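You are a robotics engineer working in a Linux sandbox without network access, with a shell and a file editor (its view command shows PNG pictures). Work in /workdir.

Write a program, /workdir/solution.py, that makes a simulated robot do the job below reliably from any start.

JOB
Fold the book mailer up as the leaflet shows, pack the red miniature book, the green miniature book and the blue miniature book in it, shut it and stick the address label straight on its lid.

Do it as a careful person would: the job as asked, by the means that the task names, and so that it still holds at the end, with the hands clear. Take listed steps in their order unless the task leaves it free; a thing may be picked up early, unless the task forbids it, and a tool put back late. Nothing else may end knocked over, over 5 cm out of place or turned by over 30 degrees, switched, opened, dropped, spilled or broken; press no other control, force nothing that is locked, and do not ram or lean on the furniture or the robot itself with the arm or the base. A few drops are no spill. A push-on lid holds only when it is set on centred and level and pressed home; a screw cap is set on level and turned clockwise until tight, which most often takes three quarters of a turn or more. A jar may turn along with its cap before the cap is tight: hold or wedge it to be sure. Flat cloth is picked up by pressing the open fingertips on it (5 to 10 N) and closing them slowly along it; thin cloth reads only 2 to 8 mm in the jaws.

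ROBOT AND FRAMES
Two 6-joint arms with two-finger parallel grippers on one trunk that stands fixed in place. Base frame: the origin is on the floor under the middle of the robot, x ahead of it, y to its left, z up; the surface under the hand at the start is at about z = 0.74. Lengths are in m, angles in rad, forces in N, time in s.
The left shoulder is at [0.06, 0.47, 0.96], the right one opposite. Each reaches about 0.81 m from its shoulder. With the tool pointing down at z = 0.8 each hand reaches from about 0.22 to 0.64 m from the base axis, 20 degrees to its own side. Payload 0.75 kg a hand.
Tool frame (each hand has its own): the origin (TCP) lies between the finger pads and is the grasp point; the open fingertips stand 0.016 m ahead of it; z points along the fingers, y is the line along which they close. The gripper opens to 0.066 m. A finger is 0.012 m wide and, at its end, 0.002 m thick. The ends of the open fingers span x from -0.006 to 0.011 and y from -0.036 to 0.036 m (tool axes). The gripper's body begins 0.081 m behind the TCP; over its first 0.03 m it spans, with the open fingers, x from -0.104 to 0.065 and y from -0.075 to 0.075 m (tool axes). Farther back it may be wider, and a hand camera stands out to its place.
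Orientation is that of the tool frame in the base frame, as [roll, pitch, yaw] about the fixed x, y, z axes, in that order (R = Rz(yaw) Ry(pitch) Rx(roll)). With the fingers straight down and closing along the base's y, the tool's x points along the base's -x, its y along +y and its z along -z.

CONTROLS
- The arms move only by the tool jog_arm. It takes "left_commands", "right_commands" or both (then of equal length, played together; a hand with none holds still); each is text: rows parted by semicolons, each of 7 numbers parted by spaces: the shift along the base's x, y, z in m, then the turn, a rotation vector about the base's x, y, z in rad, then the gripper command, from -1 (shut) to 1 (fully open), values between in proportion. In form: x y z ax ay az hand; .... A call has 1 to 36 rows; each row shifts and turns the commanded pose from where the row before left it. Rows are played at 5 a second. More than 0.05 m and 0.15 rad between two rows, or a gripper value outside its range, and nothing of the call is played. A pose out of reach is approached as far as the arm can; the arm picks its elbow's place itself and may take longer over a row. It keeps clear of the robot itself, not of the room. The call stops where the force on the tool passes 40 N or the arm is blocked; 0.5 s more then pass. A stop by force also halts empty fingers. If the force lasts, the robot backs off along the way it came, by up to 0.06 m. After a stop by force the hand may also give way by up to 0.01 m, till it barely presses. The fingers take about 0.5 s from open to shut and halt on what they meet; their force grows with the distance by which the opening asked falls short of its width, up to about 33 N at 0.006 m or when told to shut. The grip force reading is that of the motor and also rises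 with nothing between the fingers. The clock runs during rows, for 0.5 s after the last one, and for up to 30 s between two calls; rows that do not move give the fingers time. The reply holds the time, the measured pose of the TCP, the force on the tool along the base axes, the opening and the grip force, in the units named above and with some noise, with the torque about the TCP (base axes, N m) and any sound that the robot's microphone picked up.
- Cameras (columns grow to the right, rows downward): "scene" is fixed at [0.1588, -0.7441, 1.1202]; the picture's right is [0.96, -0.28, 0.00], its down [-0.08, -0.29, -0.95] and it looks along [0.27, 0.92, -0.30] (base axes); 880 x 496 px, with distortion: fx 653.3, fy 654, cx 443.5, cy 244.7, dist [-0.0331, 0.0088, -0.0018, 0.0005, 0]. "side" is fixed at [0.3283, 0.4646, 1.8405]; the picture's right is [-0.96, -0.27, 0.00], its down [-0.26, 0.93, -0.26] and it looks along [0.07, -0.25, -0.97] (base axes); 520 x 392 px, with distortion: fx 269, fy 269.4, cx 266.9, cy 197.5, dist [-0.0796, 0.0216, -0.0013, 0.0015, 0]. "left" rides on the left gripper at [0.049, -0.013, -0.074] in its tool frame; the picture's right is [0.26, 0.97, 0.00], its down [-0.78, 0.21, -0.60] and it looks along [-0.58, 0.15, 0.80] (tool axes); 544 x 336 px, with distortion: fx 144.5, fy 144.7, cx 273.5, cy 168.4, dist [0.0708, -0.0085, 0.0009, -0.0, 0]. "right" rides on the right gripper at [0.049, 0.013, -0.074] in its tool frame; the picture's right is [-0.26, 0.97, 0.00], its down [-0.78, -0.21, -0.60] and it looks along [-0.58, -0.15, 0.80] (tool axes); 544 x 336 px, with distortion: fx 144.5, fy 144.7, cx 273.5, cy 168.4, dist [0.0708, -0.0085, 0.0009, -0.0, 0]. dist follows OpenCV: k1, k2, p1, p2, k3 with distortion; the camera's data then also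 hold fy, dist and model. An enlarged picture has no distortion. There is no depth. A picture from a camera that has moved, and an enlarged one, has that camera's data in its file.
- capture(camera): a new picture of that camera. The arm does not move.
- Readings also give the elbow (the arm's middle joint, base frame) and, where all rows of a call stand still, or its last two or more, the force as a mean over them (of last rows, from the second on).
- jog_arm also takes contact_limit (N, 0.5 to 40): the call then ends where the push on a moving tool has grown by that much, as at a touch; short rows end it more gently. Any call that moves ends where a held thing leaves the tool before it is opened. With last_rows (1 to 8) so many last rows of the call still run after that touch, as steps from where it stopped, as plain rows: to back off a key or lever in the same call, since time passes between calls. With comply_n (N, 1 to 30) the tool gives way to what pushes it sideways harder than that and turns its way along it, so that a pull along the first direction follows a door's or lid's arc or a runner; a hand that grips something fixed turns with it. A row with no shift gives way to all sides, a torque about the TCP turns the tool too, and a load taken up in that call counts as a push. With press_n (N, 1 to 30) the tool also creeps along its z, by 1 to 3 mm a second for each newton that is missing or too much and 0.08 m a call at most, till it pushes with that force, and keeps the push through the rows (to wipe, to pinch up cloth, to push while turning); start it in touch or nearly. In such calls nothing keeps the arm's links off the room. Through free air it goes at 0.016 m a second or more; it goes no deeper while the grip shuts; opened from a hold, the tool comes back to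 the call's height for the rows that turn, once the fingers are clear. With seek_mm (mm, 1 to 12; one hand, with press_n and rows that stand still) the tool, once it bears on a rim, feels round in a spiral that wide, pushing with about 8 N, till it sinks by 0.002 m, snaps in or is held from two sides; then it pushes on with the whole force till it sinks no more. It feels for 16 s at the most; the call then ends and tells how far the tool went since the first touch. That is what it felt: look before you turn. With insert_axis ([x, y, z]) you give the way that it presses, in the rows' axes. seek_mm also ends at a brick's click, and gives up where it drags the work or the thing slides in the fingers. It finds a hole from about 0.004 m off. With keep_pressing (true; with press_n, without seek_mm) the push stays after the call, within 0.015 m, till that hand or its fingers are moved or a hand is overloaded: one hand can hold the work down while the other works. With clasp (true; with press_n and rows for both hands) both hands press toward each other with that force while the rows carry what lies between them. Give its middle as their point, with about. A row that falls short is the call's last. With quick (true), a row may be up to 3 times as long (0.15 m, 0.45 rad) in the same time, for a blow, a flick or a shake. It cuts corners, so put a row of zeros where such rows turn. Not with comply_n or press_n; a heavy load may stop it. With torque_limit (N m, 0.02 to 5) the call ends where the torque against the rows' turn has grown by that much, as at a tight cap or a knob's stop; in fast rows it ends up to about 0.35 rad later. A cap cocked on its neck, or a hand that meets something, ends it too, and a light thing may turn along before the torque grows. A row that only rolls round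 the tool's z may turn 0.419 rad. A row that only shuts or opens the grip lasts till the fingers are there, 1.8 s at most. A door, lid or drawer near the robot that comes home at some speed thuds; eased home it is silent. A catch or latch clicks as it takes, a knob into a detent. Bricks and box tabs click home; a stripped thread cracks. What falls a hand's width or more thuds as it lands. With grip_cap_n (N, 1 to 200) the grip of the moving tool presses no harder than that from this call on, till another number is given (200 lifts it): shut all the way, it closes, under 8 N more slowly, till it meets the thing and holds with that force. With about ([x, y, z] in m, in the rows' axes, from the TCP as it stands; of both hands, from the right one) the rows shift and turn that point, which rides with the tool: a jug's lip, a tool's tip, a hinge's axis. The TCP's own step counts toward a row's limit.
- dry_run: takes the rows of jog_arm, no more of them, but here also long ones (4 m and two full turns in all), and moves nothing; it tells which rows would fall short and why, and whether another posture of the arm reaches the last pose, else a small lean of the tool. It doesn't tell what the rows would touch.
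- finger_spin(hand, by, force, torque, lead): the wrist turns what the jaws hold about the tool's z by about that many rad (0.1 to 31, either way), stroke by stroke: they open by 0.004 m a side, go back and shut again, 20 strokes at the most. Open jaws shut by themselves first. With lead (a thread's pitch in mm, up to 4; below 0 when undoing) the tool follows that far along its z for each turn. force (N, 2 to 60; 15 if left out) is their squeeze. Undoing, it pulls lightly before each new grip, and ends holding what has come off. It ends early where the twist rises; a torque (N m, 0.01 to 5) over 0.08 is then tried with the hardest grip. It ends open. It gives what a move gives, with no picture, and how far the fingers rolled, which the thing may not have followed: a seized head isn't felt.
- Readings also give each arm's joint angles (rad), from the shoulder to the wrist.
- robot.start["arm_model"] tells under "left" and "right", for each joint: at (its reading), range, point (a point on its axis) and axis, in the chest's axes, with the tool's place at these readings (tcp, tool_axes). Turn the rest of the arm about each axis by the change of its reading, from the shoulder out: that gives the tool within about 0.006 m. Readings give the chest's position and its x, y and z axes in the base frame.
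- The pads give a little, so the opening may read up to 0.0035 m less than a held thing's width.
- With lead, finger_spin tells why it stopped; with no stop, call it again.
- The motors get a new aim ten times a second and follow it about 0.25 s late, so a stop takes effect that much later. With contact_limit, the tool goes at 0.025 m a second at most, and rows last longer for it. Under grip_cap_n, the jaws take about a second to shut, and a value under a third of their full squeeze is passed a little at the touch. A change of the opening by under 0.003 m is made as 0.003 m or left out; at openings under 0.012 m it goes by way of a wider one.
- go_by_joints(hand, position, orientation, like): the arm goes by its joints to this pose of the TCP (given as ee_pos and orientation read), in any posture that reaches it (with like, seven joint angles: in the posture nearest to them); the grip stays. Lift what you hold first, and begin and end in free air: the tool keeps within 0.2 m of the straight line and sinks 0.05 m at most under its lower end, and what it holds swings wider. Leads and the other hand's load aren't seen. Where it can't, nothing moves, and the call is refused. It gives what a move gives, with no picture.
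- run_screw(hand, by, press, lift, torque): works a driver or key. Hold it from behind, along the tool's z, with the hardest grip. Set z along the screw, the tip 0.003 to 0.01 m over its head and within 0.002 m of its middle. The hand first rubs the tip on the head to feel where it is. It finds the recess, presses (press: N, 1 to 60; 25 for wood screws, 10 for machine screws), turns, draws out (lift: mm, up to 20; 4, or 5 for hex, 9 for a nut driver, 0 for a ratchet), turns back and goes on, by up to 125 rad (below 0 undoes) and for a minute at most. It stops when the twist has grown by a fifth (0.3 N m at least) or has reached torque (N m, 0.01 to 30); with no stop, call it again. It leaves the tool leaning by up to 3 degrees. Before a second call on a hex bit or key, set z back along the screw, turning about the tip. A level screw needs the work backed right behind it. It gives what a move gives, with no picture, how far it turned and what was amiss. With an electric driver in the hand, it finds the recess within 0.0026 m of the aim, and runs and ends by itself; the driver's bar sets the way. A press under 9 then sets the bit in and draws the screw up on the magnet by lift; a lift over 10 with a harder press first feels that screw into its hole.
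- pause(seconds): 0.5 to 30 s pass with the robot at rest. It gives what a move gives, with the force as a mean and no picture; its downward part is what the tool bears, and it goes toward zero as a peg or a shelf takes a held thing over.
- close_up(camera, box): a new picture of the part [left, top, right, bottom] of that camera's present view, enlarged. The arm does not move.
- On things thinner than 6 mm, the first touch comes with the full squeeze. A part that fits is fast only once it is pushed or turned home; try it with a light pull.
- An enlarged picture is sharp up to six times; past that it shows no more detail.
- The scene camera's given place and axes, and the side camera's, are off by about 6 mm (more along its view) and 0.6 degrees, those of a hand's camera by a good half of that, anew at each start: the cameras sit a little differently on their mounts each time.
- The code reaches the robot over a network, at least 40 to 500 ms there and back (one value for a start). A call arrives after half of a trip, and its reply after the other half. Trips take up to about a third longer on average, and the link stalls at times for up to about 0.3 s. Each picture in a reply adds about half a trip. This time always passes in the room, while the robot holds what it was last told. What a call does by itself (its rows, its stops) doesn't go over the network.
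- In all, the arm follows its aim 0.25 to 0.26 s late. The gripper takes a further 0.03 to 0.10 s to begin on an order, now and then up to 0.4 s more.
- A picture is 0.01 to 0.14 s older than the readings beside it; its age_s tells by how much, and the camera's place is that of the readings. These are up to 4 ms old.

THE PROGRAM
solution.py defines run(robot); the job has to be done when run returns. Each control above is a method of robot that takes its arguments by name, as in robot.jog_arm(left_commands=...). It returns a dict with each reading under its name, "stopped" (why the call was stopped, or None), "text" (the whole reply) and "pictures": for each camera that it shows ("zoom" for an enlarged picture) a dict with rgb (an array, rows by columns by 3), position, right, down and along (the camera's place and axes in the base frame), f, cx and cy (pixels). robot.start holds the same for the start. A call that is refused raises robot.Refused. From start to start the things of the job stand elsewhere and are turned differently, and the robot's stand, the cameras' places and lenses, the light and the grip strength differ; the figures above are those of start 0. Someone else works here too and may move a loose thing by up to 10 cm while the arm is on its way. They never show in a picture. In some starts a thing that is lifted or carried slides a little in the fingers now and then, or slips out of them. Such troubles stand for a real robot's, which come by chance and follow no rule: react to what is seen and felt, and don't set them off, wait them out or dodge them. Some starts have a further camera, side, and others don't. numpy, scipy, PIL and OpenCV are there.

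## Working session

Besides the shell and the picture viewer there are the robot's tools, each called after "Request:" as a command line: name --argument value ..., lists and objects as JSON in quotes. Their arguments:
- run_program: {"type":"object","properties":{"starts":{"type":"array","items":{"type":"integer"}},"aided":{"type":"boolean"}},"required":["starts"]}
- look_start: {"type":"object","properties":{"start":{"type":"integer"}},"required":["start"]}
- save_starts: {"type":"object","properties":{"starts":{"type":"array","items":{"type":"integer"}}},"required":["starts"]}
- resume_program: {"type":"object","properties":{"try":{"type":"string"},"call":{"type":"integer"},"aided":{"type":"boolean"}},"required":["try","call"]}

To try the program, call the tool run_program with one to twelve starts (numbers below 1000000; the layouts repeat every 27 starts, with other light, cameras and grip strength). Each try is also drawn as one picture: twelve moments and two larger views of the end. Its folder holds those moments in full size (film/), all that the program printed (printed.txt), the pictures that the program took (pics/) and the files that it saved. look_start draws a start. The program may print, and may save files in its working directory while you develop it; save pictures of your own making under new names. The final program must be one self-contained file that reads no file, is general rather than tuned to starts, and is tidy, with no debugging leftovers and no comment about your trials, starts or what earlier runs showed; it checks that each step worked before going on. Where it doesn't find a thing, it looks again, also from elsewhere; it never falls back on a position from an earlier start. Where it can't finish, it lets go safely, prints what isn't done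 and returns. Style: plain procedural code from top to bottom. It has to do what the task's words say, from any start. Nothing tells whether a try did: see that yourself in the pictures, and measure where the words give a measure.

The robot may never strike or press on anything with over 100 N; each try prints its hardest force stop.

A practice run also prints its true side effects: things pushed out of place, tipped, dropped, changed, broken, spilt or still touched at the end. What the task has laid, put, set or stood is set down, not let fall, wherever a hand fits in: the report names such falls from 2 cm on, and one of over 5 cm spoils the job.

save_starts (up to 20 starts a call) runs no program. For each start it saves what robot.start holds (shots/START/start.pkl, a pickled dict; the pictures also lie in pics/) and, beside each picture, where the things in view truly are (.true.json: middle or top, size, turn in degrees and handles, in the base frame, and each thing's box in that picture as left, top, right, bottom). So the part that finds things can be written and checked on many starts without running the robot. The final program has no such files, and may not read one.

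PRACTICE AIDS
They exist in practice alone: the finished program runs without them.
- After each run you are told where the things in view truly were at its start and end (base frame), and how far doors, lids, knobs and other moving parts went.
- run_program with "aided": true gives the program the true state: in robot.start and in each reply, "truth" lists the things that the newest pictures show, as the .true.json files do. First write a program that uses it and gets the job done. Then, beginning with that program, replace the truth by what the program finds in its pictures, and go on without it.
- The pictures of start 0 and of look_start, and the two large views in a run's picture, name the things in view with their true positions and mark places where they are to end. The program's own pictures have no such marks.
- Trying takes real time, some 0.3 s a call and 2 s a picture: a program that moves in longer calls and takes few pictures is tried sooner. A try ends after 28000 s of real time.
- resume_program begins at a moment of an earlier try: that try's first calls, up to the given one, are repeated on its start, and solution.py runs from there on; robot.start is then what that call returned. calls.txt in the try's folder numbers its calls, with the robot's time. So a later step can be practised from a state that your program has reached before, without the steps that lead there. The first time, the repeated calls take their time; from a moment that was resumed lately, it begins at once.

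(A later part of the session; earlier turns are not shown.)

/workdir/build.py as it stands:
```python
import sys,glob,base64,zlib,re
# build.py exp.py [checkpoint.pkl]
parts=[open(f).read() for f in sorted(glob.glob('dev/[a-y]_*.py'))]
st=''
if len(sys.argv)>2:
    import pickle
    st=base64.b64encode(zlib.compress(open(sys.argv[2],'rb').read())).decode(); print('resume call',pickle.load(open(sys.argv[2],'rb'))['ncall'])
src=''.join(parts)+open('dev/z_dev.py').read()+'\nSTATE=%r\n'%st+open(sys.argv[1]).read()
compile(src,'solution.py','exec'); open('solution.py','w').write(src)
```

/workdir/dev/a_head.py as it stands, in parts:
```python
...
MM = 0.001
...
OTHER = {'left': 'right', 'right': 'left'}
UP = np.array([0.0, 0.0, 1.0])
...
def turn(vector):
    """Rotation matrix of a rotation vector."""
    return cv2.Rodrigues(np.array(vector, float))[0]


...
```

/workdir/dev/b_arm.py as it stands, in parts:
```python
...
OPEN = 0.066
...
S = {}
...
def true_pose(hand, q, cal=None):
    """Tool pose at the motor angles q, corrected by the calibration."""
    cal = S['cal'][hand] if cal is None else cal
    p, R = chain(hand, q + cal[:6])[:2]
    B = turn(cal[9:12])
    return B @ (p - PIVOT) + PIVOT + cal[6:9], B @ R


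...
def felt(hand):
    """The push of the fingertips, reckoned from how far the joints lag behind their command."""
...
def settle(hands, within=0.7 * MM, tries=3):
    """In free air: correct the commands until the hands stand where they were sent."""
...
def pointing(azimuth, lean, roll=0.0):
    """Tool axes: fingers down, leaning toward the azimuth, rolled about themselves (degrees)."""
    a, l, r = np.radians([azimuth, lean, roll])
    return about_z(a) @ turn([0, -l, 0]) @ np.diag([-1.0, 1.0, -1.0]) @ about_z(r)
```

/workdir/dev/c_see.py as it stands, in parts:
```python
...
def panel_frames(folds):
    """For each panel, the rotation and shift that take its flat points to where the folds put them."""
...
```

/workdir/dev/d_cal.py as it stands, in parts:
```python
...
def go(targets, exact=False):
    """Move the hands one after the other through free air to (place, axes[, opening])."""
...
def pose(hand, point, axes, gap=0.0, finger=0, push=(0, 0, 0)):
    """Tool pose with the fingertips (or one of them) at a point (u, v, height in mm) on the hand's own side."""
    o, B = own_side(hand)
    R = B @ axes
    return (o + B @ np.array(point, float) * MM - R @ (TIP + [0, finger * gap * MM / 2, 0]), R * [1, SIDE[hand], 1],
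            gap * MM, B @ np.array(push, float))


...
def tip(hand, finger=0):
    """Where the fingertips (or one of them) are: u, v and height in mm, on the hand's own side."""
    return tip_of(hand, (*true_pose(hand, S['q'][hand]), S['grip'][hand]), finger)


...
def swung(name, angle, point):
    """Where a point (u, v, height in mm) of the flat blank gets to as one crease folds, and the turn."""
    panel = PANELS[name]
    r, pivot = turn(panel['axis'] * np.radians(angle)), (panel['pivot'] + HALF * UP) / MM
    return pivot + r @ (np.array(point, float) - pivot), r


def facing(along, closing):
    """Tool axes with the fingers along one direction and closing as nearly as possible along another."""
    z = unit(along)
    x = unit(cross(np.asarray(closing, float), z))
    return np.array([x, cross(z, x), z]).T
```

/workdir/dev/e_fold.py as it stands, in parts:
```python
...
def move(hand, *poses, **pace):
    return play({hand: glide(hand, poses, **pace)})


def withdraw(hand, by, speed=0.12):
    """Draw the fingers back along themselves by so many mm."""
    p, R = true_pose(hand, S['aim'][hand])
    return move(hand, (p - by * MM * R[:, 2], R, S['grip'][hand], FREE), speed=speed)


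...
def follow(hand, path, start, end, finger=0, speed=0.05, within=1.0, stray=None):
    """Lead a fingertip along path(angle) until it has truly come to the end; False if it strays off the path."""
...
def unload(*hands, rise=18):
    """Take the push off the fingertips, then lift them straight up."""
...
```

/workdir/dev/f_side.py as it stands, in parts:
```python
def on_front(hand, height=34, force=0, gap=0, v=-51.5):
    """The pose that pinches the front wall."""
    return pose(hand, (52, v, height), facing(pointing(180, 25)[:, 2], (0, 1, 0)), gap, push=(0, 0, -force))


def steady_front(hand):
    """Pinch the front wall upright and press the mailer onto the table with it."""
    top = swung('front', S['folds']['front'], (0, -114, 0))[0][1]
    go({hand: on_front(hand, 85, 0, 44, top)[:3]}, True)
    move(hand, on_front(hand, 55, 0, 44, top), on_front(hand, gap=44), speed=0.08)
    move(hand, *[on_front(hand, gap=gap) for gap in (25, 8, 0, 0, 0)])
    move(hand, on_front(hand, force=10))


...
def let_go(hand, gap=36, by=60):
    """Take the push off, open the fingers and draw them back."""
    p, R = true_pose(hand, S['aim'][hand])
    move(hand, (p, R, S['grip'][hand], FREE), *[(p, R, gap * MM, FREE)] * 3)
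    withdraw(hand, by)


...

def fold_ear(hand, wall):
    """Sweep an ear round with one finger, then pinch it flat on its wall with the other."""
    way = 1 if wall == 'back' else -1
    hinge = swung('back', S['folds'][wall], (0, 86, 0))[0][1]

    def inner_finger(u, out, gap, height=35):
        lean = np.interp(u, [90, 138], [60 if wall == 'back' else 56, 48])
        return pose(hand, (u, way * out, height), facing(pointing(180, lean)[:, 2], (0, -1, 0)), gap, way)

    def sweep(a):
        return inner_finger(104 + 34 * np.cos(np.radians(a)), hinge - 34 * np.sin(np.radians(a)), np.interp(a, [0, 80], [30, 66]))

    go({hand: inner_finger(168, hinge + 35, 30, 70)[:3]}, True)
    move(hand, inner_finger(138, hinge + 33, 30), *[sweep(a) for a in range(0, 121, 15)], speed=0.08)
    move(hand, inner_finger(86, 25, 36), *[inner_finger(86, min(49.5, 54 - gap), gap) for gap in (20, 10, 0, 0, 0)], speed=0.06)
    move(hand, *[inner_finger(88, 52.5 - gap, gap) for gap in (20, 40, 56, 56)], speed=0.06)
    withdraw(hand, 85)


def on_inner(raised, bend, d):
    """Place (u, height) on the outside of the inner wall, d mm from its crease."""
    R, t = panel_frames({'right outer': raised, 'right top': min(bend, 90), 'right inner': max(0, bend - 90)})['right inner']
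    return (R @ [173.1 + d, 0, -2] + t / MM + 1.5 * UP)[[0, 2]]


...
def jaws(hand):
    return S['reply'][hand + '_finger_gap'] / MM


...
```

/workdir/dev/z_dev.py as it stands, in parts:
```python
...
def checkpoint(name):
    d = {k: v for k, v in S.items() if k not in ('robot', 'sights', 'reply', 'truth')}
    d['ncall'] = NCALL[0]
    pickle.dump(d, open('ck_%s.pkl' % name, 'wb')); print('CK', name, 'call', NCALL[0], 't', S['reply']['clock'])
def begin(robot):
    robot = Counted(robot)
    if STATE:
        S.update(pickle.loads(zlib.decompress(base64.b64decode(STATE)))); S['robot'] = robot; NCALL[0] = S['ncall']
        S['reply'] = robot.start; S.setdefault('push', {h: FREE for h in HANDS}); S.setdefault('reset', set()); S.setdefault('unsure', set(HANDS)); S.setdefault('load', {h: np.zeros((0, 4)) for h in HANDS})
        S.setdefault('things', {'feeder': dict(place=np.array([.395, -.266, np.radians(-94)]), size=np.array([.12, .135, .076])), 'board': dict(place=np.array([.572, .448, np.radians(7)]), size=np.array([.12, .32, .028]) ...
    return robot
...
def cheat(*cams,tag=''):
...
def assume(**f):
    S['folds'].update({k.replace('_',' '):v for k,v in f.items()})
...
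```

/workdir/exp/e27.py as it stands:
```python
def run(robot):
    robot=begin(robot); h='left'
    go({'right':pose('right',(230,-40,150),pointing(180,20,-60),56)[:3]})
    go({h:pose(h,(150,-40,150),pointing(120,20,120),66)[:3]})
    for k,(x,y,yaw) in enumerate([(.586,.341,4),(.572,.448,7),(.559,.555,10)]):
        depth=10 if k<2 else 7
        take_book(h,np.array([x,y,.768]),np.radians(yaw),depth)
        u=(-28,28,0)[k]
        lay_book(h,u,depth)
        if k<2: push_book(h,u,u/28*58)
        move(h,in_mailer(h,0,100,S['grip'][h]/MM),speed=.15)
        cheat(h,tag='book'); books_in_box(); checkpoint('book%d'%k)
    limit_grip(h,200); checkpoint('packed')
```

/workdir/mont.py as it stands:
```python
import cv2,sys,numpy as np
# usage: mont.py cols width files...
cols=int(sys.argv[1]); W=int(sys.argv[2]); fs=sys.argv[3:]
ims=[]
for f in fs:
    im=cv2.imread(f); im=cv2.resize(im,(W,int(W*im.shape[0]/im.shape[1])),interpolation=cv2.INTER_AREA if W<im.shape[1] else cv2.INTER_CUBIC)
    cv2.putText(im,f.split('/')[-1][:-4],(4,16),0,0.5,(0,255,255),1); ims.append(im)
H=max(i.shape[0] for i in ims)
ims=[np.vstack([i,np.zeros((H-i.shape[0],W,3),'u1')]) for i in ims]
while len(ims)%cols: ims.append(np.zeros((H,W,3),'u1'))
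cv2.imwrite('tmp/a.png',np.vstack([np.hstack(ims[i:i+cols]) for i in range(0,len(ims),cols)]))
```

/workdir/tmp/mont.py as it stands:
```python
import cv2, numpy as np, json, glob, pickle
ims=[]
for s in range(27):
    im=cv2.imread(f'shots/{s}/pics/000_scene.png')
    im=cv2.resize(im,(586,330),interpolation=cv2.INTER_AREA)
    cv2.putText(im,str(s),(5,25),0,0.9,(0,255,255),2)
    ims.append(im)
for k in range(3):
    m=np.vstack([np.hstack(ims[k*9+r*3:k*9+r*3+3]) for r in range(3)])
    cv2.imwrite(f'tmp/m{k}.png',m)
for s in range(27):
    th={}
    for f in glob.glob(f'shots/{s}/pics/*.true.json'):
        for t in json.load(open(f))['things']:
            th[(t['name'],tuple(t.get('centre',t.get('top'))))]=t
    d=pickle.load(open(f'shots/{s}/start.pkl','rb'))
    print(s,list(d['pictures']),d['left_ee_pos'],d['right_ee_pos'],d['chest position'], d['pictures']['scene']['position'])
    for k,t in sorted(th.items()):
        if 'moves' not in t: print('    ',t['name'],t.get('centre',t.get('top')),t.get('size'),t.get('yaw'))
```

Request:
resume_program --try "runs/063_start15" --call 229 --aided true

```text
start 15: the program ran to its end; ended at 640 s after 92 calls; force stops 0; side effects: none; picture: runs/067_start15/film.png
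truly, at the start (base frame, m): book mailer middle [0.338, 0.037, 0.741], turned -91.0 degrees; miniature book middle [0.586, 0.341, 0.76], turned 4.0 degrees; book mailer inside top [0.342, 0.036, 0.743], turned -91.0 degrees; miniature book middle [0.572, 0.448, 0.76], turned 7.0 degrees; miniature book middle [0.559, 0.555, 0.76], turned 10.0 degrees; address label middle [0.358, -0.263, 0.815], turned -94.0 degrees; book mailer back wall middle [0.422, 0.036, 0.741], turned to -0.0 degrees (shut 90.0, open 0.0); book mailer right outer wall middle [0.337, -0.098, 0.741], turned to -0.0 degrees (shut 90.0, open 0.0); book mailer front wall middle [0.256, 0.037, 0.741], turned to 0.0 degrees (shut 90.0, open 0.0); book mailer right back ear middle [0.419, -0.087, 0.741], turned to 0.0 degrees (shut 90.0, open 0.0); book mailer right front ear middle [0.256, -0.085, 0.741], turned to -0.0 degrees (shut 90.0, open 0.0); book mailer right wall top middle [0.337, -0.133, 0.741], turned to -0.0 degrees (shut 90.0, open 0.0); book mailer lid middle [0.503, 0.035, 0.741], turned to -0.0 degrees (shut 90.0, open 0.0); book mailer right inner wall middle [0.336, -0.167, 0.741], turned to -0.0 degrees (shut 90.0, open 0.0); book mailer right lid wing middle [0.502, -0.08, 0.741], turned to 0.0 degrees (shut 90.0, open 0.0); book mailer left outer wall middle [0.34, 0.172, 0.741], turned to -0.0 degrees (shut 90.0, open 0.0)
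truly, at the end (base frame, m): book mailer middle [0.373, 0.077, 0.741], turned -90.0 degrees; miniature book middle [0.381, 0.019, 0.751], turned 93.0 degrees; book mailer inside top [0.377, 0.077, 0.743], turned -90.0 degrees; miniature book middle [0.38, 0.135, 0.751], turned 81.0 degrees; miniature book middle [0.371, 0.073, 0.751], turned 93.0 degrees; address label middle [0.358, -0.263, 0.815], turned -94.0 degrees; book mailer lid middle [0.425, 0.077, 0.854], turned to -0.2 degrees (shut 90.0, open 0.0); book mailer tuck flap middle [0.426, 0.077, 0.932], turned to 0.0 degrees (shut 90.0, open 0.0); book mailer front wall middle [0.322, 0.077, 0.773], turned to 90.3 degrees (shut 90.0, open 0.0); book mailer back wall middle [0.425, 0.077, 0.773], turned to 89.8 degrees (shut 90.0, open 0.0); book mailer right wall top middle [0.373, -0.023, 0.804], turned to 94.6 degrees (shut 90.0, open 0.0); book mailer left wall top middle [0.373, 0.177, 0.805], turned to 90.1 degrees (shut 90.0, open 0.0); book mailer right inner wall middle [0.373, -0.019, 0.773], turned to 84.8 degrees (shut 90.0, open 0.0); book mailer right lid wing middle [0.431, -0.037, 0.854], turned to -14.5 degrees (shut 90.0, open 0.0); book mailer left inner wall middle [0.373, 0.173, 0.774], turned to 89.2 degrees (shut 90.0, open 0.0); book mailer left lid wing middle [0.425, 0.192, 0.854], turned to 0.8 degrees (shut 90.0, open 0.0)
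truly, parts that move: book mailer back wall turns from 90 (shut) to 0 (open) degrees: -0 at the start, -0 to 89.8 on the way, 89.8 at the end; book mailer right outer wall turns from 90 (shut) to 0 (open) degrees: -0 at the start, -0 to 89.6 on the way, 89.6 at the end; book mailer front wall turns from 90 (shut) to 0 (open) degrees: 0 at the start, 0 to 90.3 on the way, 90.3 at the end; book mailer right back ear turns from 90 (shut) to 0 (open) degrees: 0 at the start, 0 to 89.8 on the way, 89.8 at the end; book mailer right front ear turns from 90 (shut) to 0 (open) degrees: -0 at the start, -0 to -0 on the way, -0 at the end; book mailer right wall top turns from 90 (shut) to 0 (open) degrees: -0 at the start, -0 to 94.6 on the way, 94.6 at the end; book mailer lid turns from 90 (shut) to 0 (open) degrees: -0 at the start, -0.2 to -0 on the way, -0.2 at the end; book mailer right inner wall turns from 90 (shut) to 0 (open) degrees: -0 at the start, -0 to 84.8 on the way, 84.8 at the end
   grip 53.3 [ 0.4  0.1 -9.6]
   down 53.3 [-28.3   4.    9.6]
   pushed [-24.1   7.   11.7]
  book B=90 F=90 LBE=90 LFE=90 LI=89 LO=90 LT=90 RBE=90 RFE=90 RI=85 RO=90 RT=95 RW=-14 | [373.2  76.8 -90. ] [-2.8 -1.7  4.3]
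CK book0 call 262 t 510.3
   grip 53.3 [ -0.8  -1.2 -10.7]
   down 53.3 [27.1  4.2  8.9]
   pushed [24.7  2.3 10.9]
  book B=90 F=90 LBE=90 LFE=90 LI=89 LO=90 LT=90 RBE=90 RFE=90 RI=85 RO=90 RT=95 RW=-14 | [373.1  77.  -90. ] [-3.  -3.1  0.7]
CK book1 call 294 t 579.3
   grip 53.4 [-1.3 -7.  -7.9]
   down 53.3 [-2.9  6.1 20.3]
  book B=90 F=90 LBE=90 LFE=90 LI=89 LO=90 LT=90 RBE=90 RFE=90 RI=85 RO=90 RT=95 RW=-14 | [373.1  77.  -90. ] [-3.  -2.  -2.1]
     book [ 4.  -2.1  9.5] yaw 3 tilt 0
CK book2 call 320 t 638.1
CK packed call 321 t 640.2
```

```bash
cd /workdir
python3 - <<'E'
src=open('dev/f_side.py').read()
old=src[src.index('def fold_ear('):src.index('def on_inner(')]
new='''def pinch_flap(hand, way, wall, crease, height, length):
    """Sweep an upright flap round its crease with one finger, then pinch it flat on its wall; returns the way out."""
    def inner_finger(u, out, gap, height=height):
        lean = np.interp(u, [-10, 38], [58 + 2 * way, 48])
        return pose(hand, (crease + u, way * out, height), facing(pointing(180, lean)[:, 2], (0, -1, 0)), gap, way)

    def sweep(a):
        radius = length - 13
        return inner_finger(4 + radius * np.cos(np.radians(a)), wall - radius * np.sin(np.radians(a)), np.interp(a, [0, 80], [30, 66]))

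    go({hand: inner_finger(length + 21, wall + 35, 30, height + 35)[:3]}, True)
    move(hand, inner_finger(length - 9, wall + 33, 30), *[sweep(a) for a in range(0, 121, 15)], speed=0.08)
    move(hand, inner_finger(-14, 25, 36), *[inner_finger(-14, min(49.5, 54 - gap), gap) for gap in (20, 10, 0, 0, 0)], speed=0.06)
    return [inner_finger(-12, 52.5 - gap, gap) for gap in (20, 40, length + 9, length + 9)]


def fold_ear(hand, wall):
    """Fold an ear of the front or back wall in."""
    out = swung('back', S['folds'][wall], (0, 86, 0))[0][1]
    move(hand, *pinch_flap(hand, 1 if wall == 'back' else -1, out, 100, 35, 47), speed=0.06)
    withdraw(hand, 85)


'''
open('dev/f_side.py','w').write(src.replace(old,new))
open('dev/h_shut.py','w').write('''
# ---------------------------------------------------------------- shutting the mailer


def on_top(name, lid, tuck, u, beyond, off=0.0):
    """A point (u, v, height) on the outside of the lid or the tuck, so many mm beyond the crease between them."""
    R, t = panel_frames({'back': 90, 'lid': lid, 'tuck': tuck})[name]
    return R @ [u, 214.3 + beyond, -2 - off] + t / MM + 1.5 * UP


def pinch_wing(hand):
    """Fold a wing flat on the lid and keep hold of both; returns the way out."""
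    return pinch_flap(hand, 1, on_top('lid', S['folds']['lid'], 0, 0, -50)[1], 92, 110, 54)


def crease_tuck(hand):
    """Push the tuck over from behind while the other hand holds the lid."""
    def at(tuck, off=0):
        return pose(hand, on_top('tuck', 0, tuck, -35, 36, off), facing(pointing(180, 42)[:, 2], (0, -1, 0)))

    go({hand: pose(hand, (-35, 75, 240), facing(pointing(180, 42)[:, 2], (0, -1, 0)))[:3]})
    move(hand, at(0, 18), speed=0.08)
    follow(hand, at, 0, 140, speed=0.06, within=3)
    cheat(tag='over')
    assume(tuck=76)
    move(hand, *[at(a) for a in (120, 100, 80, 60)], at(60, 25), speed=0.1)


def set_wing(hand):
    """Take the wing loosely between the fingers, so that it stands square to the lid."""
    def at(d, gap):
        u, v, height = on_top('lid', S['folds']['lid'], 0, 92, -42, -d)
        return pose(hand, (u, v, height), pointing(100, 42, 180), gap)

    go({hand: at(85, 44)[:3]}, True)
    move(hand, at(40, 44), speed=0.06)
    settle([hand])
    move(hand, *[at(40, gap) for gap in (20, 5, 5, 5, 5, 20, 30, 30)], at(85, 30), speed=0.08)


def press_wall(hand):
    """Hold the mailer down by the top of a side wall, clear of the lid."""
    def at(height, force=0):
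        return pose(hand, (100.5, -5, height), pointing(180, 35, -90), push=(0, 0, -force))

    go({hand: at(95)[:3]}, True)
    move(hand, at(70), speed=0.06)
    settle([hand])
    move(hand, at(66, 3), at(66, 14), speed=0.04)


def shut_lid(hand):
    """Draw the lid down with one finger while the other steers the tuck in behind the front wall."""
    def at(lid, tuck, gap=None, force=0, off=0):
        lean = np.interp(lid, [30, 58], [0, 20])
        along = turn([np.radians(lean), 0, 0]) @ pointing(180, 15)[:, 2]
        slope = np.radians(lid - lean)
        corner = np.radians(180 - tuck) - slope
        back = 16 if gap else 32 * np.cos(corner) / np.cos(slope)
        gap = gap or back * np.sin(slope) + 32 * np.sin(corner) + 3
        return pose(hand, on_top('lid', lid, 0, 45, -back, off), facing(along, (0, -1, 0)), gap, -1, (0, 0, -force))

    lid = S['folds']['lid']
    p, R = at(lid, 76, 66, off=6)[:2]
    go({hand: (p + 0.045 * UP, R, OPEN)}, True)
    move(hand, at(lid, 76, 66, off=6), *[at(a, 76, 66) for a in np.linspace(lid, 42, 8)], speed=0.05)
    cheat(tag='42')
    move(hand, at(44, 85), at(46, 95), at(48, 108), at(50, 120), at(50, 120), speed=0.03)
    cheat(tag='50'); print(jaws(hand))
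    move(hand, at(56, 120), at(62, 116), at(67, 112), speed=0.03)
    cheat(tag='67')
    move(hand, at(70, 110, 45), at(80, 100, 45), at(90, 90, 45), speed=0.04)
    cheat(tag='90')
    move(hand, at(90, 90, 45, 14), speed=0.04)
    cheat(tag='pressed')
    unload(hand, rise=50)
    cheat(tag='off')
''')
open('exp/e28.py','w').write('''def run(robot):
    robot=begin(robot)
    for h in ('left','right'):
        o=OTHER[h]
        go({h:pose(h,(190,0,170),pointing(180,40,0),56)[:3]})
        steady_front(o)
        out=pinch_wing(h); cheat(tag='pinched'); print(jaws(h))
        let_go(o)
        if h=='right':
            crease_tuck(o); cheat(tag='tuck')
        move(h,*out,speed=.06); withdraw(h,85); assume(**{h+'_wing':101}); cheat(tag='wing')
    checkpoint('creased')
    go({'left':pose('left',(190,0,170),pointing(180,40,0),56)[:3]})
    for h in ('right','left'):
        set_wing(h); assume(**{h+'_wing':90}); cheat(h,tag='set')
        if h=='right': press_wall(h)
    checkpoint('set')
    shut_lid('left'); assume(lid=90,tuck=90)
    unload('right',rise=50); cheat('left',tag='end')
    checkpoint('shut')
''')
E
python3 build.py exp/e28.py runs/067_start15/ck_packed.pkl && python3 mock.py -v | cut -c1-170
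```

```text
resume call 321
0 run:1338 25  l[11, 3, 124, 51, 53, -104]
1 steady_front:921 36  r[57, 35, 86, 21, 41, 131]
2 steady_front:922 4  r[56, 40, 87, 24, 35, 127]
3 steady_front:923 5  r[56, 40, 87, 24, 35, 127]
4 steady_front:924 2  r[56, 40, 87, 24, 35, 127]
5 pinch_flap:962 6  l[9, 24, 103, 59, 58, -110]
6 pinch_flap:963 14  l[19, 28, 113, 86, 52, -130]
7 pinch_flap:964 6  l[19, 28, 114, 86, 53, -130]
4.0
8 let_go:943 5  r[56, 40, 87, 24, 35, 127]
9 withdraw:744 3  r[55, 31, 92, 23, 39, 127]
10 run:1344 4  l[20, 25, 120, 89, 52, -134]
11 withdraw:744 4  l[8, 16, 124, 77, 60, -129]
12 run:1338 28  r[35, 14, 108, 49, 45, -89]
13 steady_front:921 32  l[43, 16, 119, 37, 30, 110]
14 steady_front:922 4 card left -7 left wing l[43, 24, 120, 47, 23, 98]
15 steady_front:923 5 card left -7 left wing l[43, 24, 120, 47, 23, 98]
16 steady_front:924 2 card left -7 left wing l[43, 24, 120, 47, 23, 98]
17 pinch_flap:962 6 card left -7 left wing r[28, 33, 87, 57, 52, -99]
18 pinch_flap:963 14 card left -7 left wing r[38, 39, 91, 86, 44, -120]
19 pinch_flap:964 6 card left -7 left wing r[38, 39, 92, 87, 44, -121]
4.0
20 let_go:943 5 card left -7 left wing l[43, 24, 120, 47, 23, 98]
21 withdraw:744 3  l[40, 13, 123, 38, 30, 105]
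22 crease_tuck:1172 34  l[36, 25, 76, 42, 55, -65]
23 crease_tuck:1173 3 card left 0 tuck l[36, 27, 82, 45, 50, -71]
24 follow:762 25 card left -12 tuck l[40, 26, 97, 54, 38, -82]
25 crease_tuck:1177 6  l[39, 21, 90, 46, 46, -70]
26 run:1344 4  r[40, 35, 99, 92, 42, -126]
27 withdraw:744 4  r[31, 24, 109, 85, 48, -125]
28 run:1346 14  l[11, 3, 124, 51, 53, -104]
29 set_wing:1186 25  r[72, 30, 94, -54, 48, -85]
30 set_wing:1187 4  r[67, 33, 89, -52, 46, -91]
31 set_wing:1189 11  r[72, 30, 94, -54, 48, -85]
32 press_wall:1197 11  r[46, 30, 96, 43, 36, -167]
33 press_wall:1198 3  r[46, 33, 97, 47, 33, -172]
34 press_wall:1200 3  r[46, 34, 97, 47, 33, -173]
35 set_wing:1186 24  l[64, 9, 130, -68, 33, -64]
36 set_wing:1187 4  l[57, 12, 125, -69, 29, -70]
37 set_wing:1189 11  l[64, 9, 130, -68, 33, -64]
38 shut_lid:1216 24  l[41, 19, 86, 14, 63, -49]
39 shut_lid:1217 15  l[50, 14, 110, 7, 37, -38]
40 shut_lid:1219 8  l[50, 17, 111, 0, 29, -32]
37.13168582577761
41 shut_lid:1221 6 card left 0 tuck l[53, 18, 116, -15, 21, -15]
42 shut_lid:1223 8  l[58, 18, 121, -24, 17, -2]
43 shut_lid:1225 3  l[58, 18, 121, -24, 17, -2]
44 unload:795 7  l[58, 11, 119, -16, 25, -11]
45 unload:795 7  r[46, 28, 95, 40, 38, -164]
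time 133.39999999999998
```

```bash
cd /workdir && python3 - <<'E'
src=open('dev/h_shut.py').read()
src=src.replace("pointing(180, 35, -90), push","pointing(180, 35, 90), push").replace("[30, 58], [0, 20])","[30, 58], [0, 14])").replace("pointing(180, 15)[:, 2]","pointing(180, 12)[:, 2]").replace("on_top('lid', lid, 0, 45, -back, off)","on_top('lid', lid, 0, 30, -back, off)")
open('dev/h_shut.py','w').write(src)
open('exp/e28.py','w').write('''def run(robot):
    robot=begin(robot)
    go({'left':pose('left',(190,0,170),pointing(180,40,0),56)[:3]})
    for h in ('left','right'):
        o=OTHER[h]
        press_wall(o)
        out=pinch_wing(h); cheat(tag='pinched'); print(jaws(h))
        unload(o,rise=40)
        if h=='right':
            crease_tuck(o); cheat(tag='tuck')
        move(h,*out,speed=.06); withdraw(h,85); assume(**{h+'_wing':101}); cheat(tag='wing')
        checkpoint('wing_'+h)
        if h=='right': go({'left':pose('left',(150,0,200),pointing(180,30,60),56)[:3]})
        set_wing(h); assume(**{h+'_wing':90}); cheat(h,tag='set')
    press_wall('right')
    checkpoint('set')
    shut_lid('left'); assume(lid=90,tuck=90)
    unload('right',rise=50); cheat('left',tag='end')
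    checkpoint('shut')
''')
E
python3 build.py exp/e28.py runs/067_start15/ck_packed.pkl && python3 mock.py -v | cut -c1-170 | awk 'NR>30 || /card|hands|wrist|stand|table|tight/'
```

```text
resume call 321
21 crease_tuck:1173 3 card left 0 tuck l[36, 27, 82, 45, 50, -71]
22 follow:762 25 card left -12 tuck l[40, 26, 97, 54, 38, -82]
28 set_wing:1187 4  r[67, 33, 89, -52, 46, -91]
29 set_wing:1189 11  r[72, 30, 94, -54, 48, -85]
30 press_wall:1197 31  r[46, 31, 95, 43, 37, 13]
31 press_wall:1198 3  r[46, 34, 95, 46, 34, 8]
32 press_wall:1200 3  r[46, 34, 95, 47, 34, 8]
33 shut_lid:1216 11  l[43, 23, 81, 11, 67, -45]
34 shut_lid:1217 15  l[51, 17, 103, 6, 44, -36]
35 shut_lid:1219 9  l[51, 21, 103, 2, 38, -34]
39.17650799510835
36 shut_lid:1221 6 card left -8 tuck l[53, 22, 107, -5, 31, -26]
37 shut_lid:1223 9 card left -1 tuck l[57, 21, 113, -9, 26, -18]
38 shut_lid:1225 3 card left -1 tuck l[57, 21, 113, -9, 26, -18]
39 unload:795 7  l[57, 15, 111, -7, 34, -21]
40 unload:795 7  r[46, 29, 94, 40, 39, 16]
time 121.99999999999997
```

Request:
resume_program --try "runs/067_start15" --call 321 --aided true

```text
start 15: the program ran to its end; ended at 836 s after 99 calls; force stops 0; side effects: parcel lid is still touched; parcel left side is still touched; picture: runs/068_start15/film.png
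truly, at the start (base frame, m): book mailer middle [0.338, 0.037, 0.741], turned -91.0 degrees; miniature book middle [0.586, 0.341, 0.76], turned 4.0 degrees; book mailer inside top [0.342, 0.036, 0.743], turned -91.0 degrees; miniature book middle [0.572, 0.448, 0.76], turned 7.0 degrees; miniature book middle [0.559, 0.555, 0.76], turned 10.0 degrees; address label middle [0.358, -0.263, 0.815], turned -94.0 degrees; book mailer back wall middle [0.422, 0.036, 0.741], turned to -0.0 degrees (shut 90.0, open 0.0); book mailer right outer wall middle [0.337, -0.098, 0.741], turned to -0.0 degrees (shut 90.0, open 0.0); book mailer front wall middle [0.256, 0.037, 0.741], turned to 0.0 degrees (shut 90.0, open 0.0); book mailer right back ear middle [0.419, -0.087, 0.741], turned to 0.0 degrees (shut 90.0, open 0.0); book mailer right front ear middle [0.256, -0.085, 0.741], turned to -0.0 degrees (shut 90.0, open 0.0); book mailer right wall top middle [0.337, -0.133, 0.741], turned to -0.0 degrees (shut 90.0, open 0.0); book mailer lid middle [0.503, 0.035, 0.741], turned to -0.0 degrees (shut 90.0, open 0.0); book mailer right inner wall middle [0.336, -0.167, 0.741], turned to -0.0 degrees (shut 90.0, open 0.0); book mailer right lid wing middle [0.502, -0.08, 0.741], turned to 0.0 degrees (shut 90.0, open 0.0); book mailer left outer wall middle [0.34, 0.172, 0.741], turned to -0.0 degrees (shut 90.0, open 0.0)
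truly, at the end (base frame, m): book mailer middle [0.275, 0.063, 0.741], turned -57.0 degrees; miniature book middle [0.313, 0.015, 0.751], turned 125.0 degrees; book mailer inside top [0.279, 0.065, 0.743], turned -57.0 degrees; miniature book middle [0.249, 0.115, 0.751], turned 115.0 degrees; miniature book middle [0.276, 0.058, 0.751], turned 125.0 degrees; address label middle [0.358, -0.263, 0.815], turned -94.0 degrees; book mailer tuck flap middle [0.248, 0.046, 0.899], turned to -25.1 degrees (shut 90.0, open 0.0); book mailer lid middle [0.287, 0.071, 0.839], turned to 45.4 degrees (shut 90.0, open 0.0); book mailer right lid wing middle [0.321, -0.011, 0.823], turned to 103.3 degrees (shut 90.0, open 0.0); book mailer right wall top middle [0.329, -0.021, 0.804], turned to 94.1 degrees (shut 90.0, open 0.0); book mailer front wall middle [0.232, 0.035, 0.773], turned to 90.3 degrees (shut 90.0, open 0.0); book mailer left lid wing middle [0.226, 0.168, 0.84], turned to -4.3 degrees (shut 90.0, open 0.0); book mailer left wall top middle [0.221, 0.147, 0.804], turned to 94.8 degrees (shut 90.0, open 0.0); book mailer right outer wall middle [0.331, -0.024, 0.773], turned to 89.6 degrees (shut 90.0, open 0.0); book mailer right inner wall middle [0.327, -0.018, 0.773], turned to 85.2 degrees (shut 90.0, open 0.0); book mailer left inner wall middle [0.223, 0.144, 0.773], turned to 84.5 degrees (shut 90.0, open 0.0)
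truly, parts that move: book mailer back wall turns from 90 (shut) to 0 (open) degrees: -0 at the start, -0 to 91.2 on the way, 90.4 at the end; book mailer right outer wall turns from 90 (shut) to 0 (open) degrees: -0 at the start, -0 to 89.8 on the way, 89.6 at the end; book mailer front wall turns from 90 (shut) to 0 (open) degrees: 0 at the start, 0 to 90.3 on the way, 90.3 at the end; book mailer right back ear turns from 90 (shut) to 0 (open) degrees: 0 at the start, 0 to 0 on the way, 0 at the end; book mailer right front ear turns from 90 (shut) to 0 (open) degrees: -0 at the start, -0 to 89.8 on the way, 89.5 at the end; book mailer right wall top turns from 90 (shut) to 0 (open) degrees: -0 at the start, -0 to 94.6 on the way, 94.1 at the end; book mailer lid turns from 90 (shut) to 0 (open) degrees: -0 at the start, -0.7 to 76.6 on the way, 45.4 at the end; book mailer right inner wall turns from 90 (shut) to 0 (open) degrees: -0 at the start, -0 to 85.2 on the way, 85.2 at the end
  pinched B=91 F=90 LBE=90 LFE=90 LI=89 LO=89 LT=90 RBE=90 RFE=90 RI=85 RO=90 RT=94 RW=-14 | [348.8  70.  -77.4]
0.0
  wing B=91 F=90 LBE=90 LFE=90 LI=89 LO=90 LT=90 RBE=90 RFE=90 RI=85 RO=90 RT=94 RW=-14 | [335.8  71.3 -70.2]
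CK wing_left call 342 t 680.4
  set B=91 F=91 LBE=90 LFE=90 LI=89 LO=90 LT=90 RBE=90 RFE=90 RI=85 RO=90 RT=94 RW=-14 | [335.8  71.3 -70.1] [-2.  -0.7  0. ]
  pinched B=89 F=91 LBE=90 LFE=90 LI=86 LO=90 LT=94 RBE=90 RFE=90 RI=85 RO=90 RT=94 RW=172 | [333.9  71.2 -70.7]
3.4
  over B=91 F=90 LBE=90 LFE=90 LI=86 LO=90 LT=94 L=13 RBE=90 RFE=90 RI=85 RO=90 RT=94 RW=172 T=20 | [341.9  68.4 -65.4]
  tuck B=90 F=90 LBE=90 LFE=90 LI=86 LO=90 LT=94 RBE=90 RFE=90 RI=85 RO=90 RT=94 RW=172 T=14 | [329.9  69.  -65.8]
  wing B=90 F=90 LBE=90 LFE=90 LI=86 LO=89 LT=94 L=3 RBE=90 RFE=90 RI=85 RO=90 RT=94 RW=104 T=11 | [330.8  69.3 -65.8]
CK wing_right call 380 t 761.0
  set B=90 F=90 LBE=90 LFE=90 LI=86 LO=90 LT=94 RBE=90 RFE=90 RI=85 RO=90 RT=94 RW=104 T=10 | [302.9  76.6 -61.2] [-1.3  2.9  9.9]
CK set call 399 t 801.6
  42 B=91 F=90 LBE=90 LFE=90 LI=86 LO=90 LT=94 L=35 RBE=90 RFE=90 RI=85 RO=90 RT=94 RW=103 T=10 | [303.   76.7 -61.1]
   (left tool) 406
  50 B=91 F=90 LBE=90 LFE=90 LI=86 LO=90 LT=94 L=38 RBE=90 RFE=90 RI=85 RO=90 RT=94 RW=103 T=-3 | [299.2  75.2 -59.2]
39.800000000000004
  67 B=91 F=90 LBE=90 LFE=90 LI=86 LO=90 LT=94 L=52 RBE=90 RFE=90 RI=85 RO=90 RT=94 RW=103 T=-9 | [299.1  75.2 -59.2]
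   (left tool) 411
  90 B=91 F=90 LBE=90 LFE=89 LI=86 LO=89 LT=95 L=74 RBE=90 RFE=90 RI=85 RO=90 RT=94 RW=103 T=-46 | [275.8  63.9 -57. ]
   TEXT 414 ["left hand out of reach, approached as far as the arm can: row 2 (row 2: the arm would meet the robot's body; short by 0.008 m and 0.017 rad)"]
stopped: the left hand falls short
  pressed B=91 F=90 LBE=90 LFE=89 LI=86 LO=89 LT=95 L=77 RBE=90 RFE=90 RI=85 RO=90 RT=94 RW=103 T=-50 | [275.8  63.7 -57.1]
  off B=91 F=90 LBE=90 LFE=89 LI=86 LO=90 LT=95 LW=-4 L=46 RBE=90 RFE=90 RI=85 RO=90 RT=94 RW=103 T=-25 | [275.2  62.9 -57.3]
  end B=91 F=90 LBE=90 LFE=90 LI=86 LO=90 LT=95 LW=-4 L=45 RBE=90 RFE=90 RI=85 RO=90 RT=94 RW=103 T=-25 | [275.2  63.1 -57.3] [-1.3  1.  12. ]
CK shut call 420 t 834.4
```

```bash
cd /workdir && ls runs/068_start15/pics/*.png | xargs -n1 basename | tr '\n' ' '; python3 mont.py 3 520 $(ls runs/068_start15/pics/*zoom.png | sed -n 2,10p)
```

```text
402_zoom.png 406_zoom.png 417_zoom.png 418_left.png 435_zoom.png 441_zoom.png 443_zoom.png 446_zoom.png 458_zoom.png 459_right.png 472_zoom.png 476_zoom.png 478_zoom.png 481_zoom.png 483_zoom.png 485_zoom.png 487_zoom.png 488_left.png 
```

View /workdir/tmp/a.png

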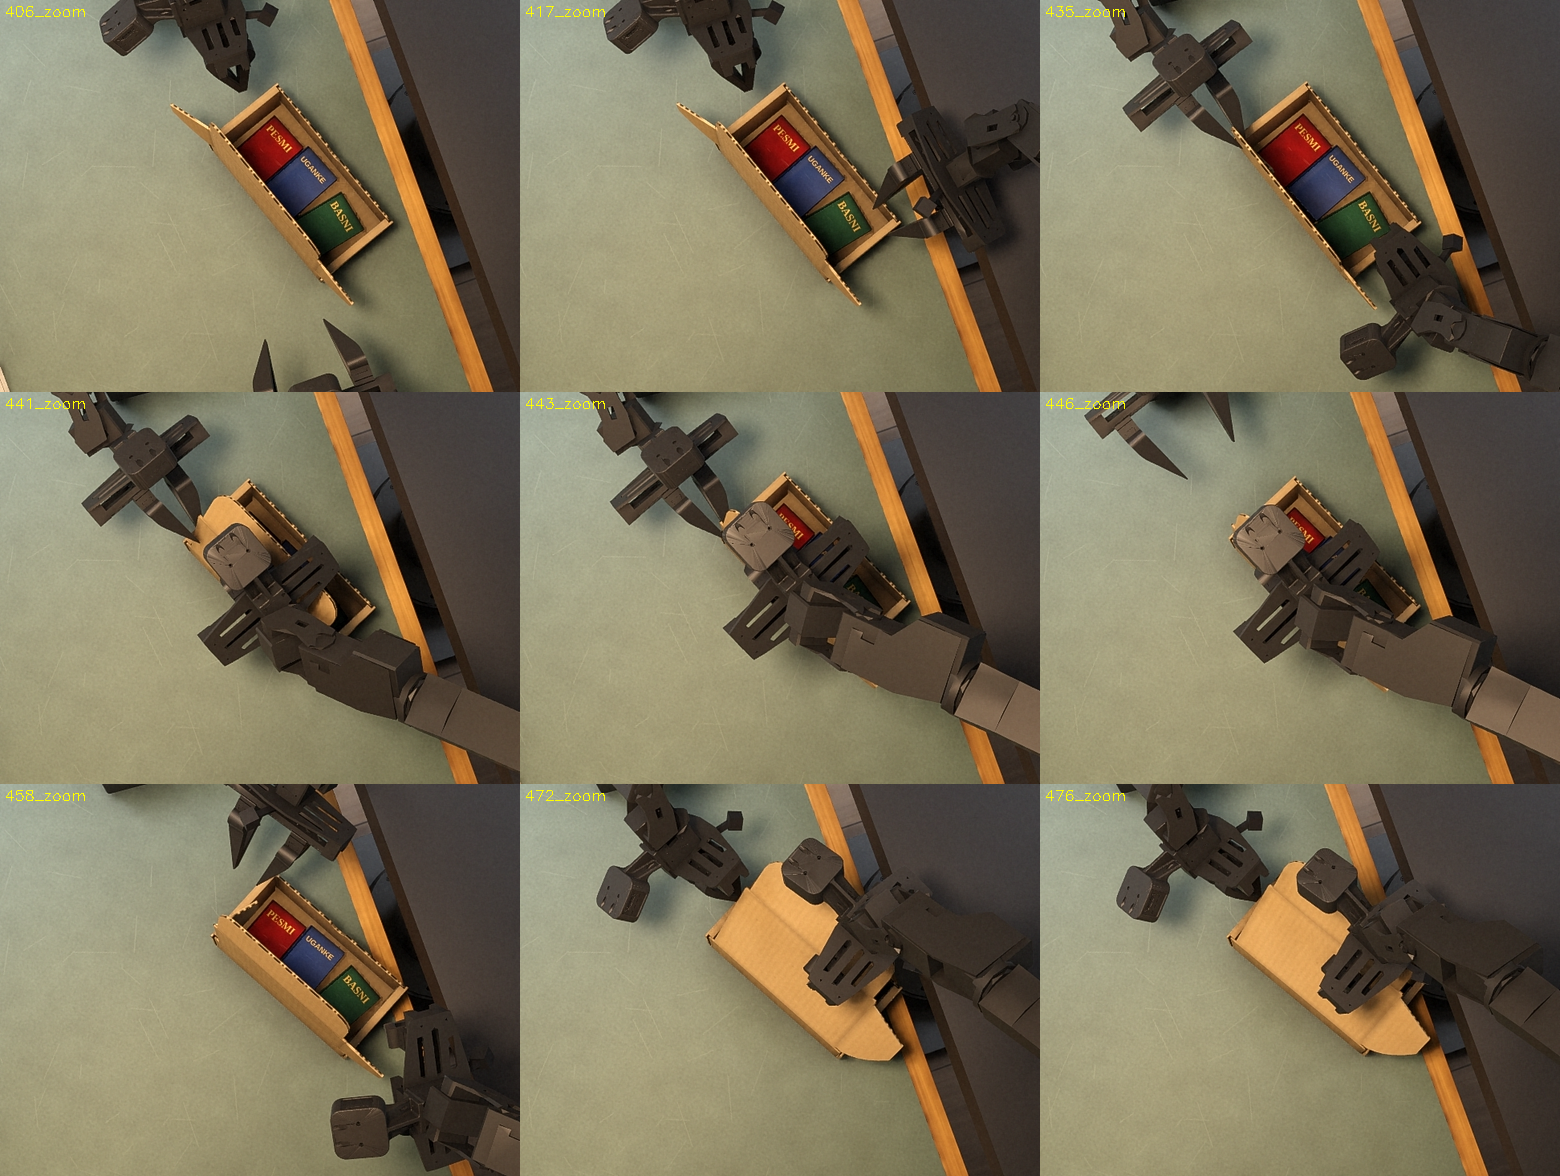

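```bash
cd /workdir
python3 - <<'E'
src=open('dev/f_side.py').read()
src=src.replace("return pose(hand, (52, v, height), facing(pointing(180, 25)","return pose(hand, (S['front grip'], v, height), facing(pointing(180, 25)")
src=src.replace('''def steady_front(hand):
    """Pinch the front wall upright and press the mailer onto the table with it."""
''','''def steady_front(hand, u=52):
    """Pinch the front wall upright and press the mailer onto the table with it."""
    S['front grip'] = u
''')
src=src.replace("def pinch_flap(hand, way, wall, crease, height, length):","def pinch_flap(hand, way, wall, crease, height, length, rise=0):")
src=src.replace("""    def inner_finger(u, out, gap, height=height):
        lean = np.interp(u, [-10, 38], [58 + 2 * way, 48])
        return pose(hand, (crease + u, way * out, height), facing(""","""    def inner_finger(u, out, gap, above=0):
        lean = np.interp(u, [-10, 38], [58 + 2 * way, 48])
        return pose(hand, (crease + u, way * out, height + above), facing(""")
src=src.replace("inner_finger(length + 21, wall + 35, 30, height + 35)","inner_finger(length + 21, wall + 35, 30, 35)")
src=src.replace("""    move(hand, inner_finger(-14, 25, 36), *[inner_finger(-14, min(49.5, 54 - gap), gap) for gap in (20, 10, 0, 0, 0)], speed=0.06)
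    return [inner_finger(-12, 52.5 - gap, gap) for""","""    move(hand, inner_finger(-14, 25, 36, rise), *[inner_finger(-14, min(49.5, 54 - gap), gap, rise) for gap in (20, 10, 0, 0, 0)], speed=0.06)
    return [inner_finger(-12, 52.5 - gap, gap, rise * (gap < 30)) for""")
open('dev/f_side.py','w').write(src)
src=open('dev/h_shut.py').read()
src=src.replace("92, 110, 54)","92, 116, 54, 18)")
old=src[src.index('def crease_tuck('):src.index('def set_wing(')]
new='''def crease_tuck(hand):
    """Push the tuck over from behind while the other hand holds the lid."""
    holder, axes = OTHER[hand], facing(pointing(180, 42)[:, 2], (0, -1, 0))

    def at(tuck, off=0):
        return pose(hand, on_top('tuck', 3, tuck, -35, 40, off), axes)

    move(holder, (*true_pose(holder, S['aim'][holder]), 0, -10 * UP))
    go({hand: pose(hand, (-35, 78, 245), axes)[:3]})
    move(hand, at(0, 22), speed=0.08)
    follow(hand, at, 0, 108, speed=0.06, within=3)
    cheat(tag='over')
    move(hand, *[at(a) for a in (90, 70, 50)], at(40, 15), pose(hand, (-10, 45, 250), axes), speed=0.1)
    assume(tuck=56)


'''
src=src.replace(old,new).replace("at(66, 3), at(66, 14), speed=0.04)","at(66, 3), at(66, 16), speed=0.04)\n    print('   press', tip(hand), felt(hand))").replace("on_top('lid', lid, 0, 30, -back, off)","on_top('lid', lid, 0, 10, -back, off)")
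src=src.replace("move(hand, at(44, 85), at(46, 95), at(48, 108), at(50, 120), at(50, 120), speed=0.03)","move(hand, at(44, 70), at(45, 82), at(46, 95), at(47, 108), at(48, 122), at(48, 122), speed=0.03)").replace("at(56, 120), at(62, 116)","at(56, 122), at(62, 118)")
open('dev/h_shut.py','w').write(src)
open('exp/e28.py','w').write('''def run(robot):
    robot=begin(robot)
    go({'left':pose('left',(190,0,170),pointing(180,40,0),56)[:3]})
    for h in ('left','right'):
        o=OTHER[h]
        steady_front(o,-20)
        out=pinch_wing(h); cheat(tag='pinched'); print(jaws(h))
        let_go(o)
        if h=='right':
            crease_tuck(o); cheat(tag='tuck')
        move(h,*out,speed=.06); withdraw(h,85); assume(**{h+'_wing':101}); cheat(tag='wing')
        checkpoint('wing_'+h)
        if h=='right': go({'left':pose('left',(150,0,200),pointing(180,30,60),56)[:3]})
        else: go({'right':pose('right',(190,0,170),pointing(180,40,0),56)[:3]})
        set_wing(h); assume(**{h+'_wing':90}); cheat(h,tag='set')
    press_wall('right')
    checkpoint('set')
    shut_lid('left'); assume(lid=90,tuck=90)
    unload('right',rise=50); cheat('left',tag='end')
    checkpoint('shut')
''')
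E
python3 build.py exp/e28.py runs/067_start15/ck_packed.pkl && python3 mock.py -q | cut -c1-170
```

```text
resume call 321
28 follow:762 21 card left -9 tuck
37 press_wall:1202 3 card right 2 tuck
38 press_wall:1204 4 card right 2 tuck
39 shut_lid:1221 15 card right 2 tuck
40 shut_lid:1222 15 card right 2 tuck
41 shut_lid:1224 11 card left -4 tuck; card right 2 tuck
42 shut_lid:1226 6 card left -13 tuck; card right 2 tuck
43 shut_lid:1228 9 card right 2 tuck
44 shut_lid:1230 3 card right 2 tuck
45 unload:795 7 card right 2 tuck
time 142.99999999999997
```

```bash
cd /workdir && sed -i 's/pointing(180, 35, 90), push/pointing(180, 43, 90), push/' dev/h_shut.py && python3 build.py exp/e28.py runs/067_start15/ck_packed.pkl && python3 mock.py -q | cut -c1-170
```

```text
resume call 321
28 follow:762 21 card left -9 tuck
41 shut_lid:1224 11 card left -4 tuck
42 shut_lid:1226 6 card left -13 tuck
time 143.79999999999998
```

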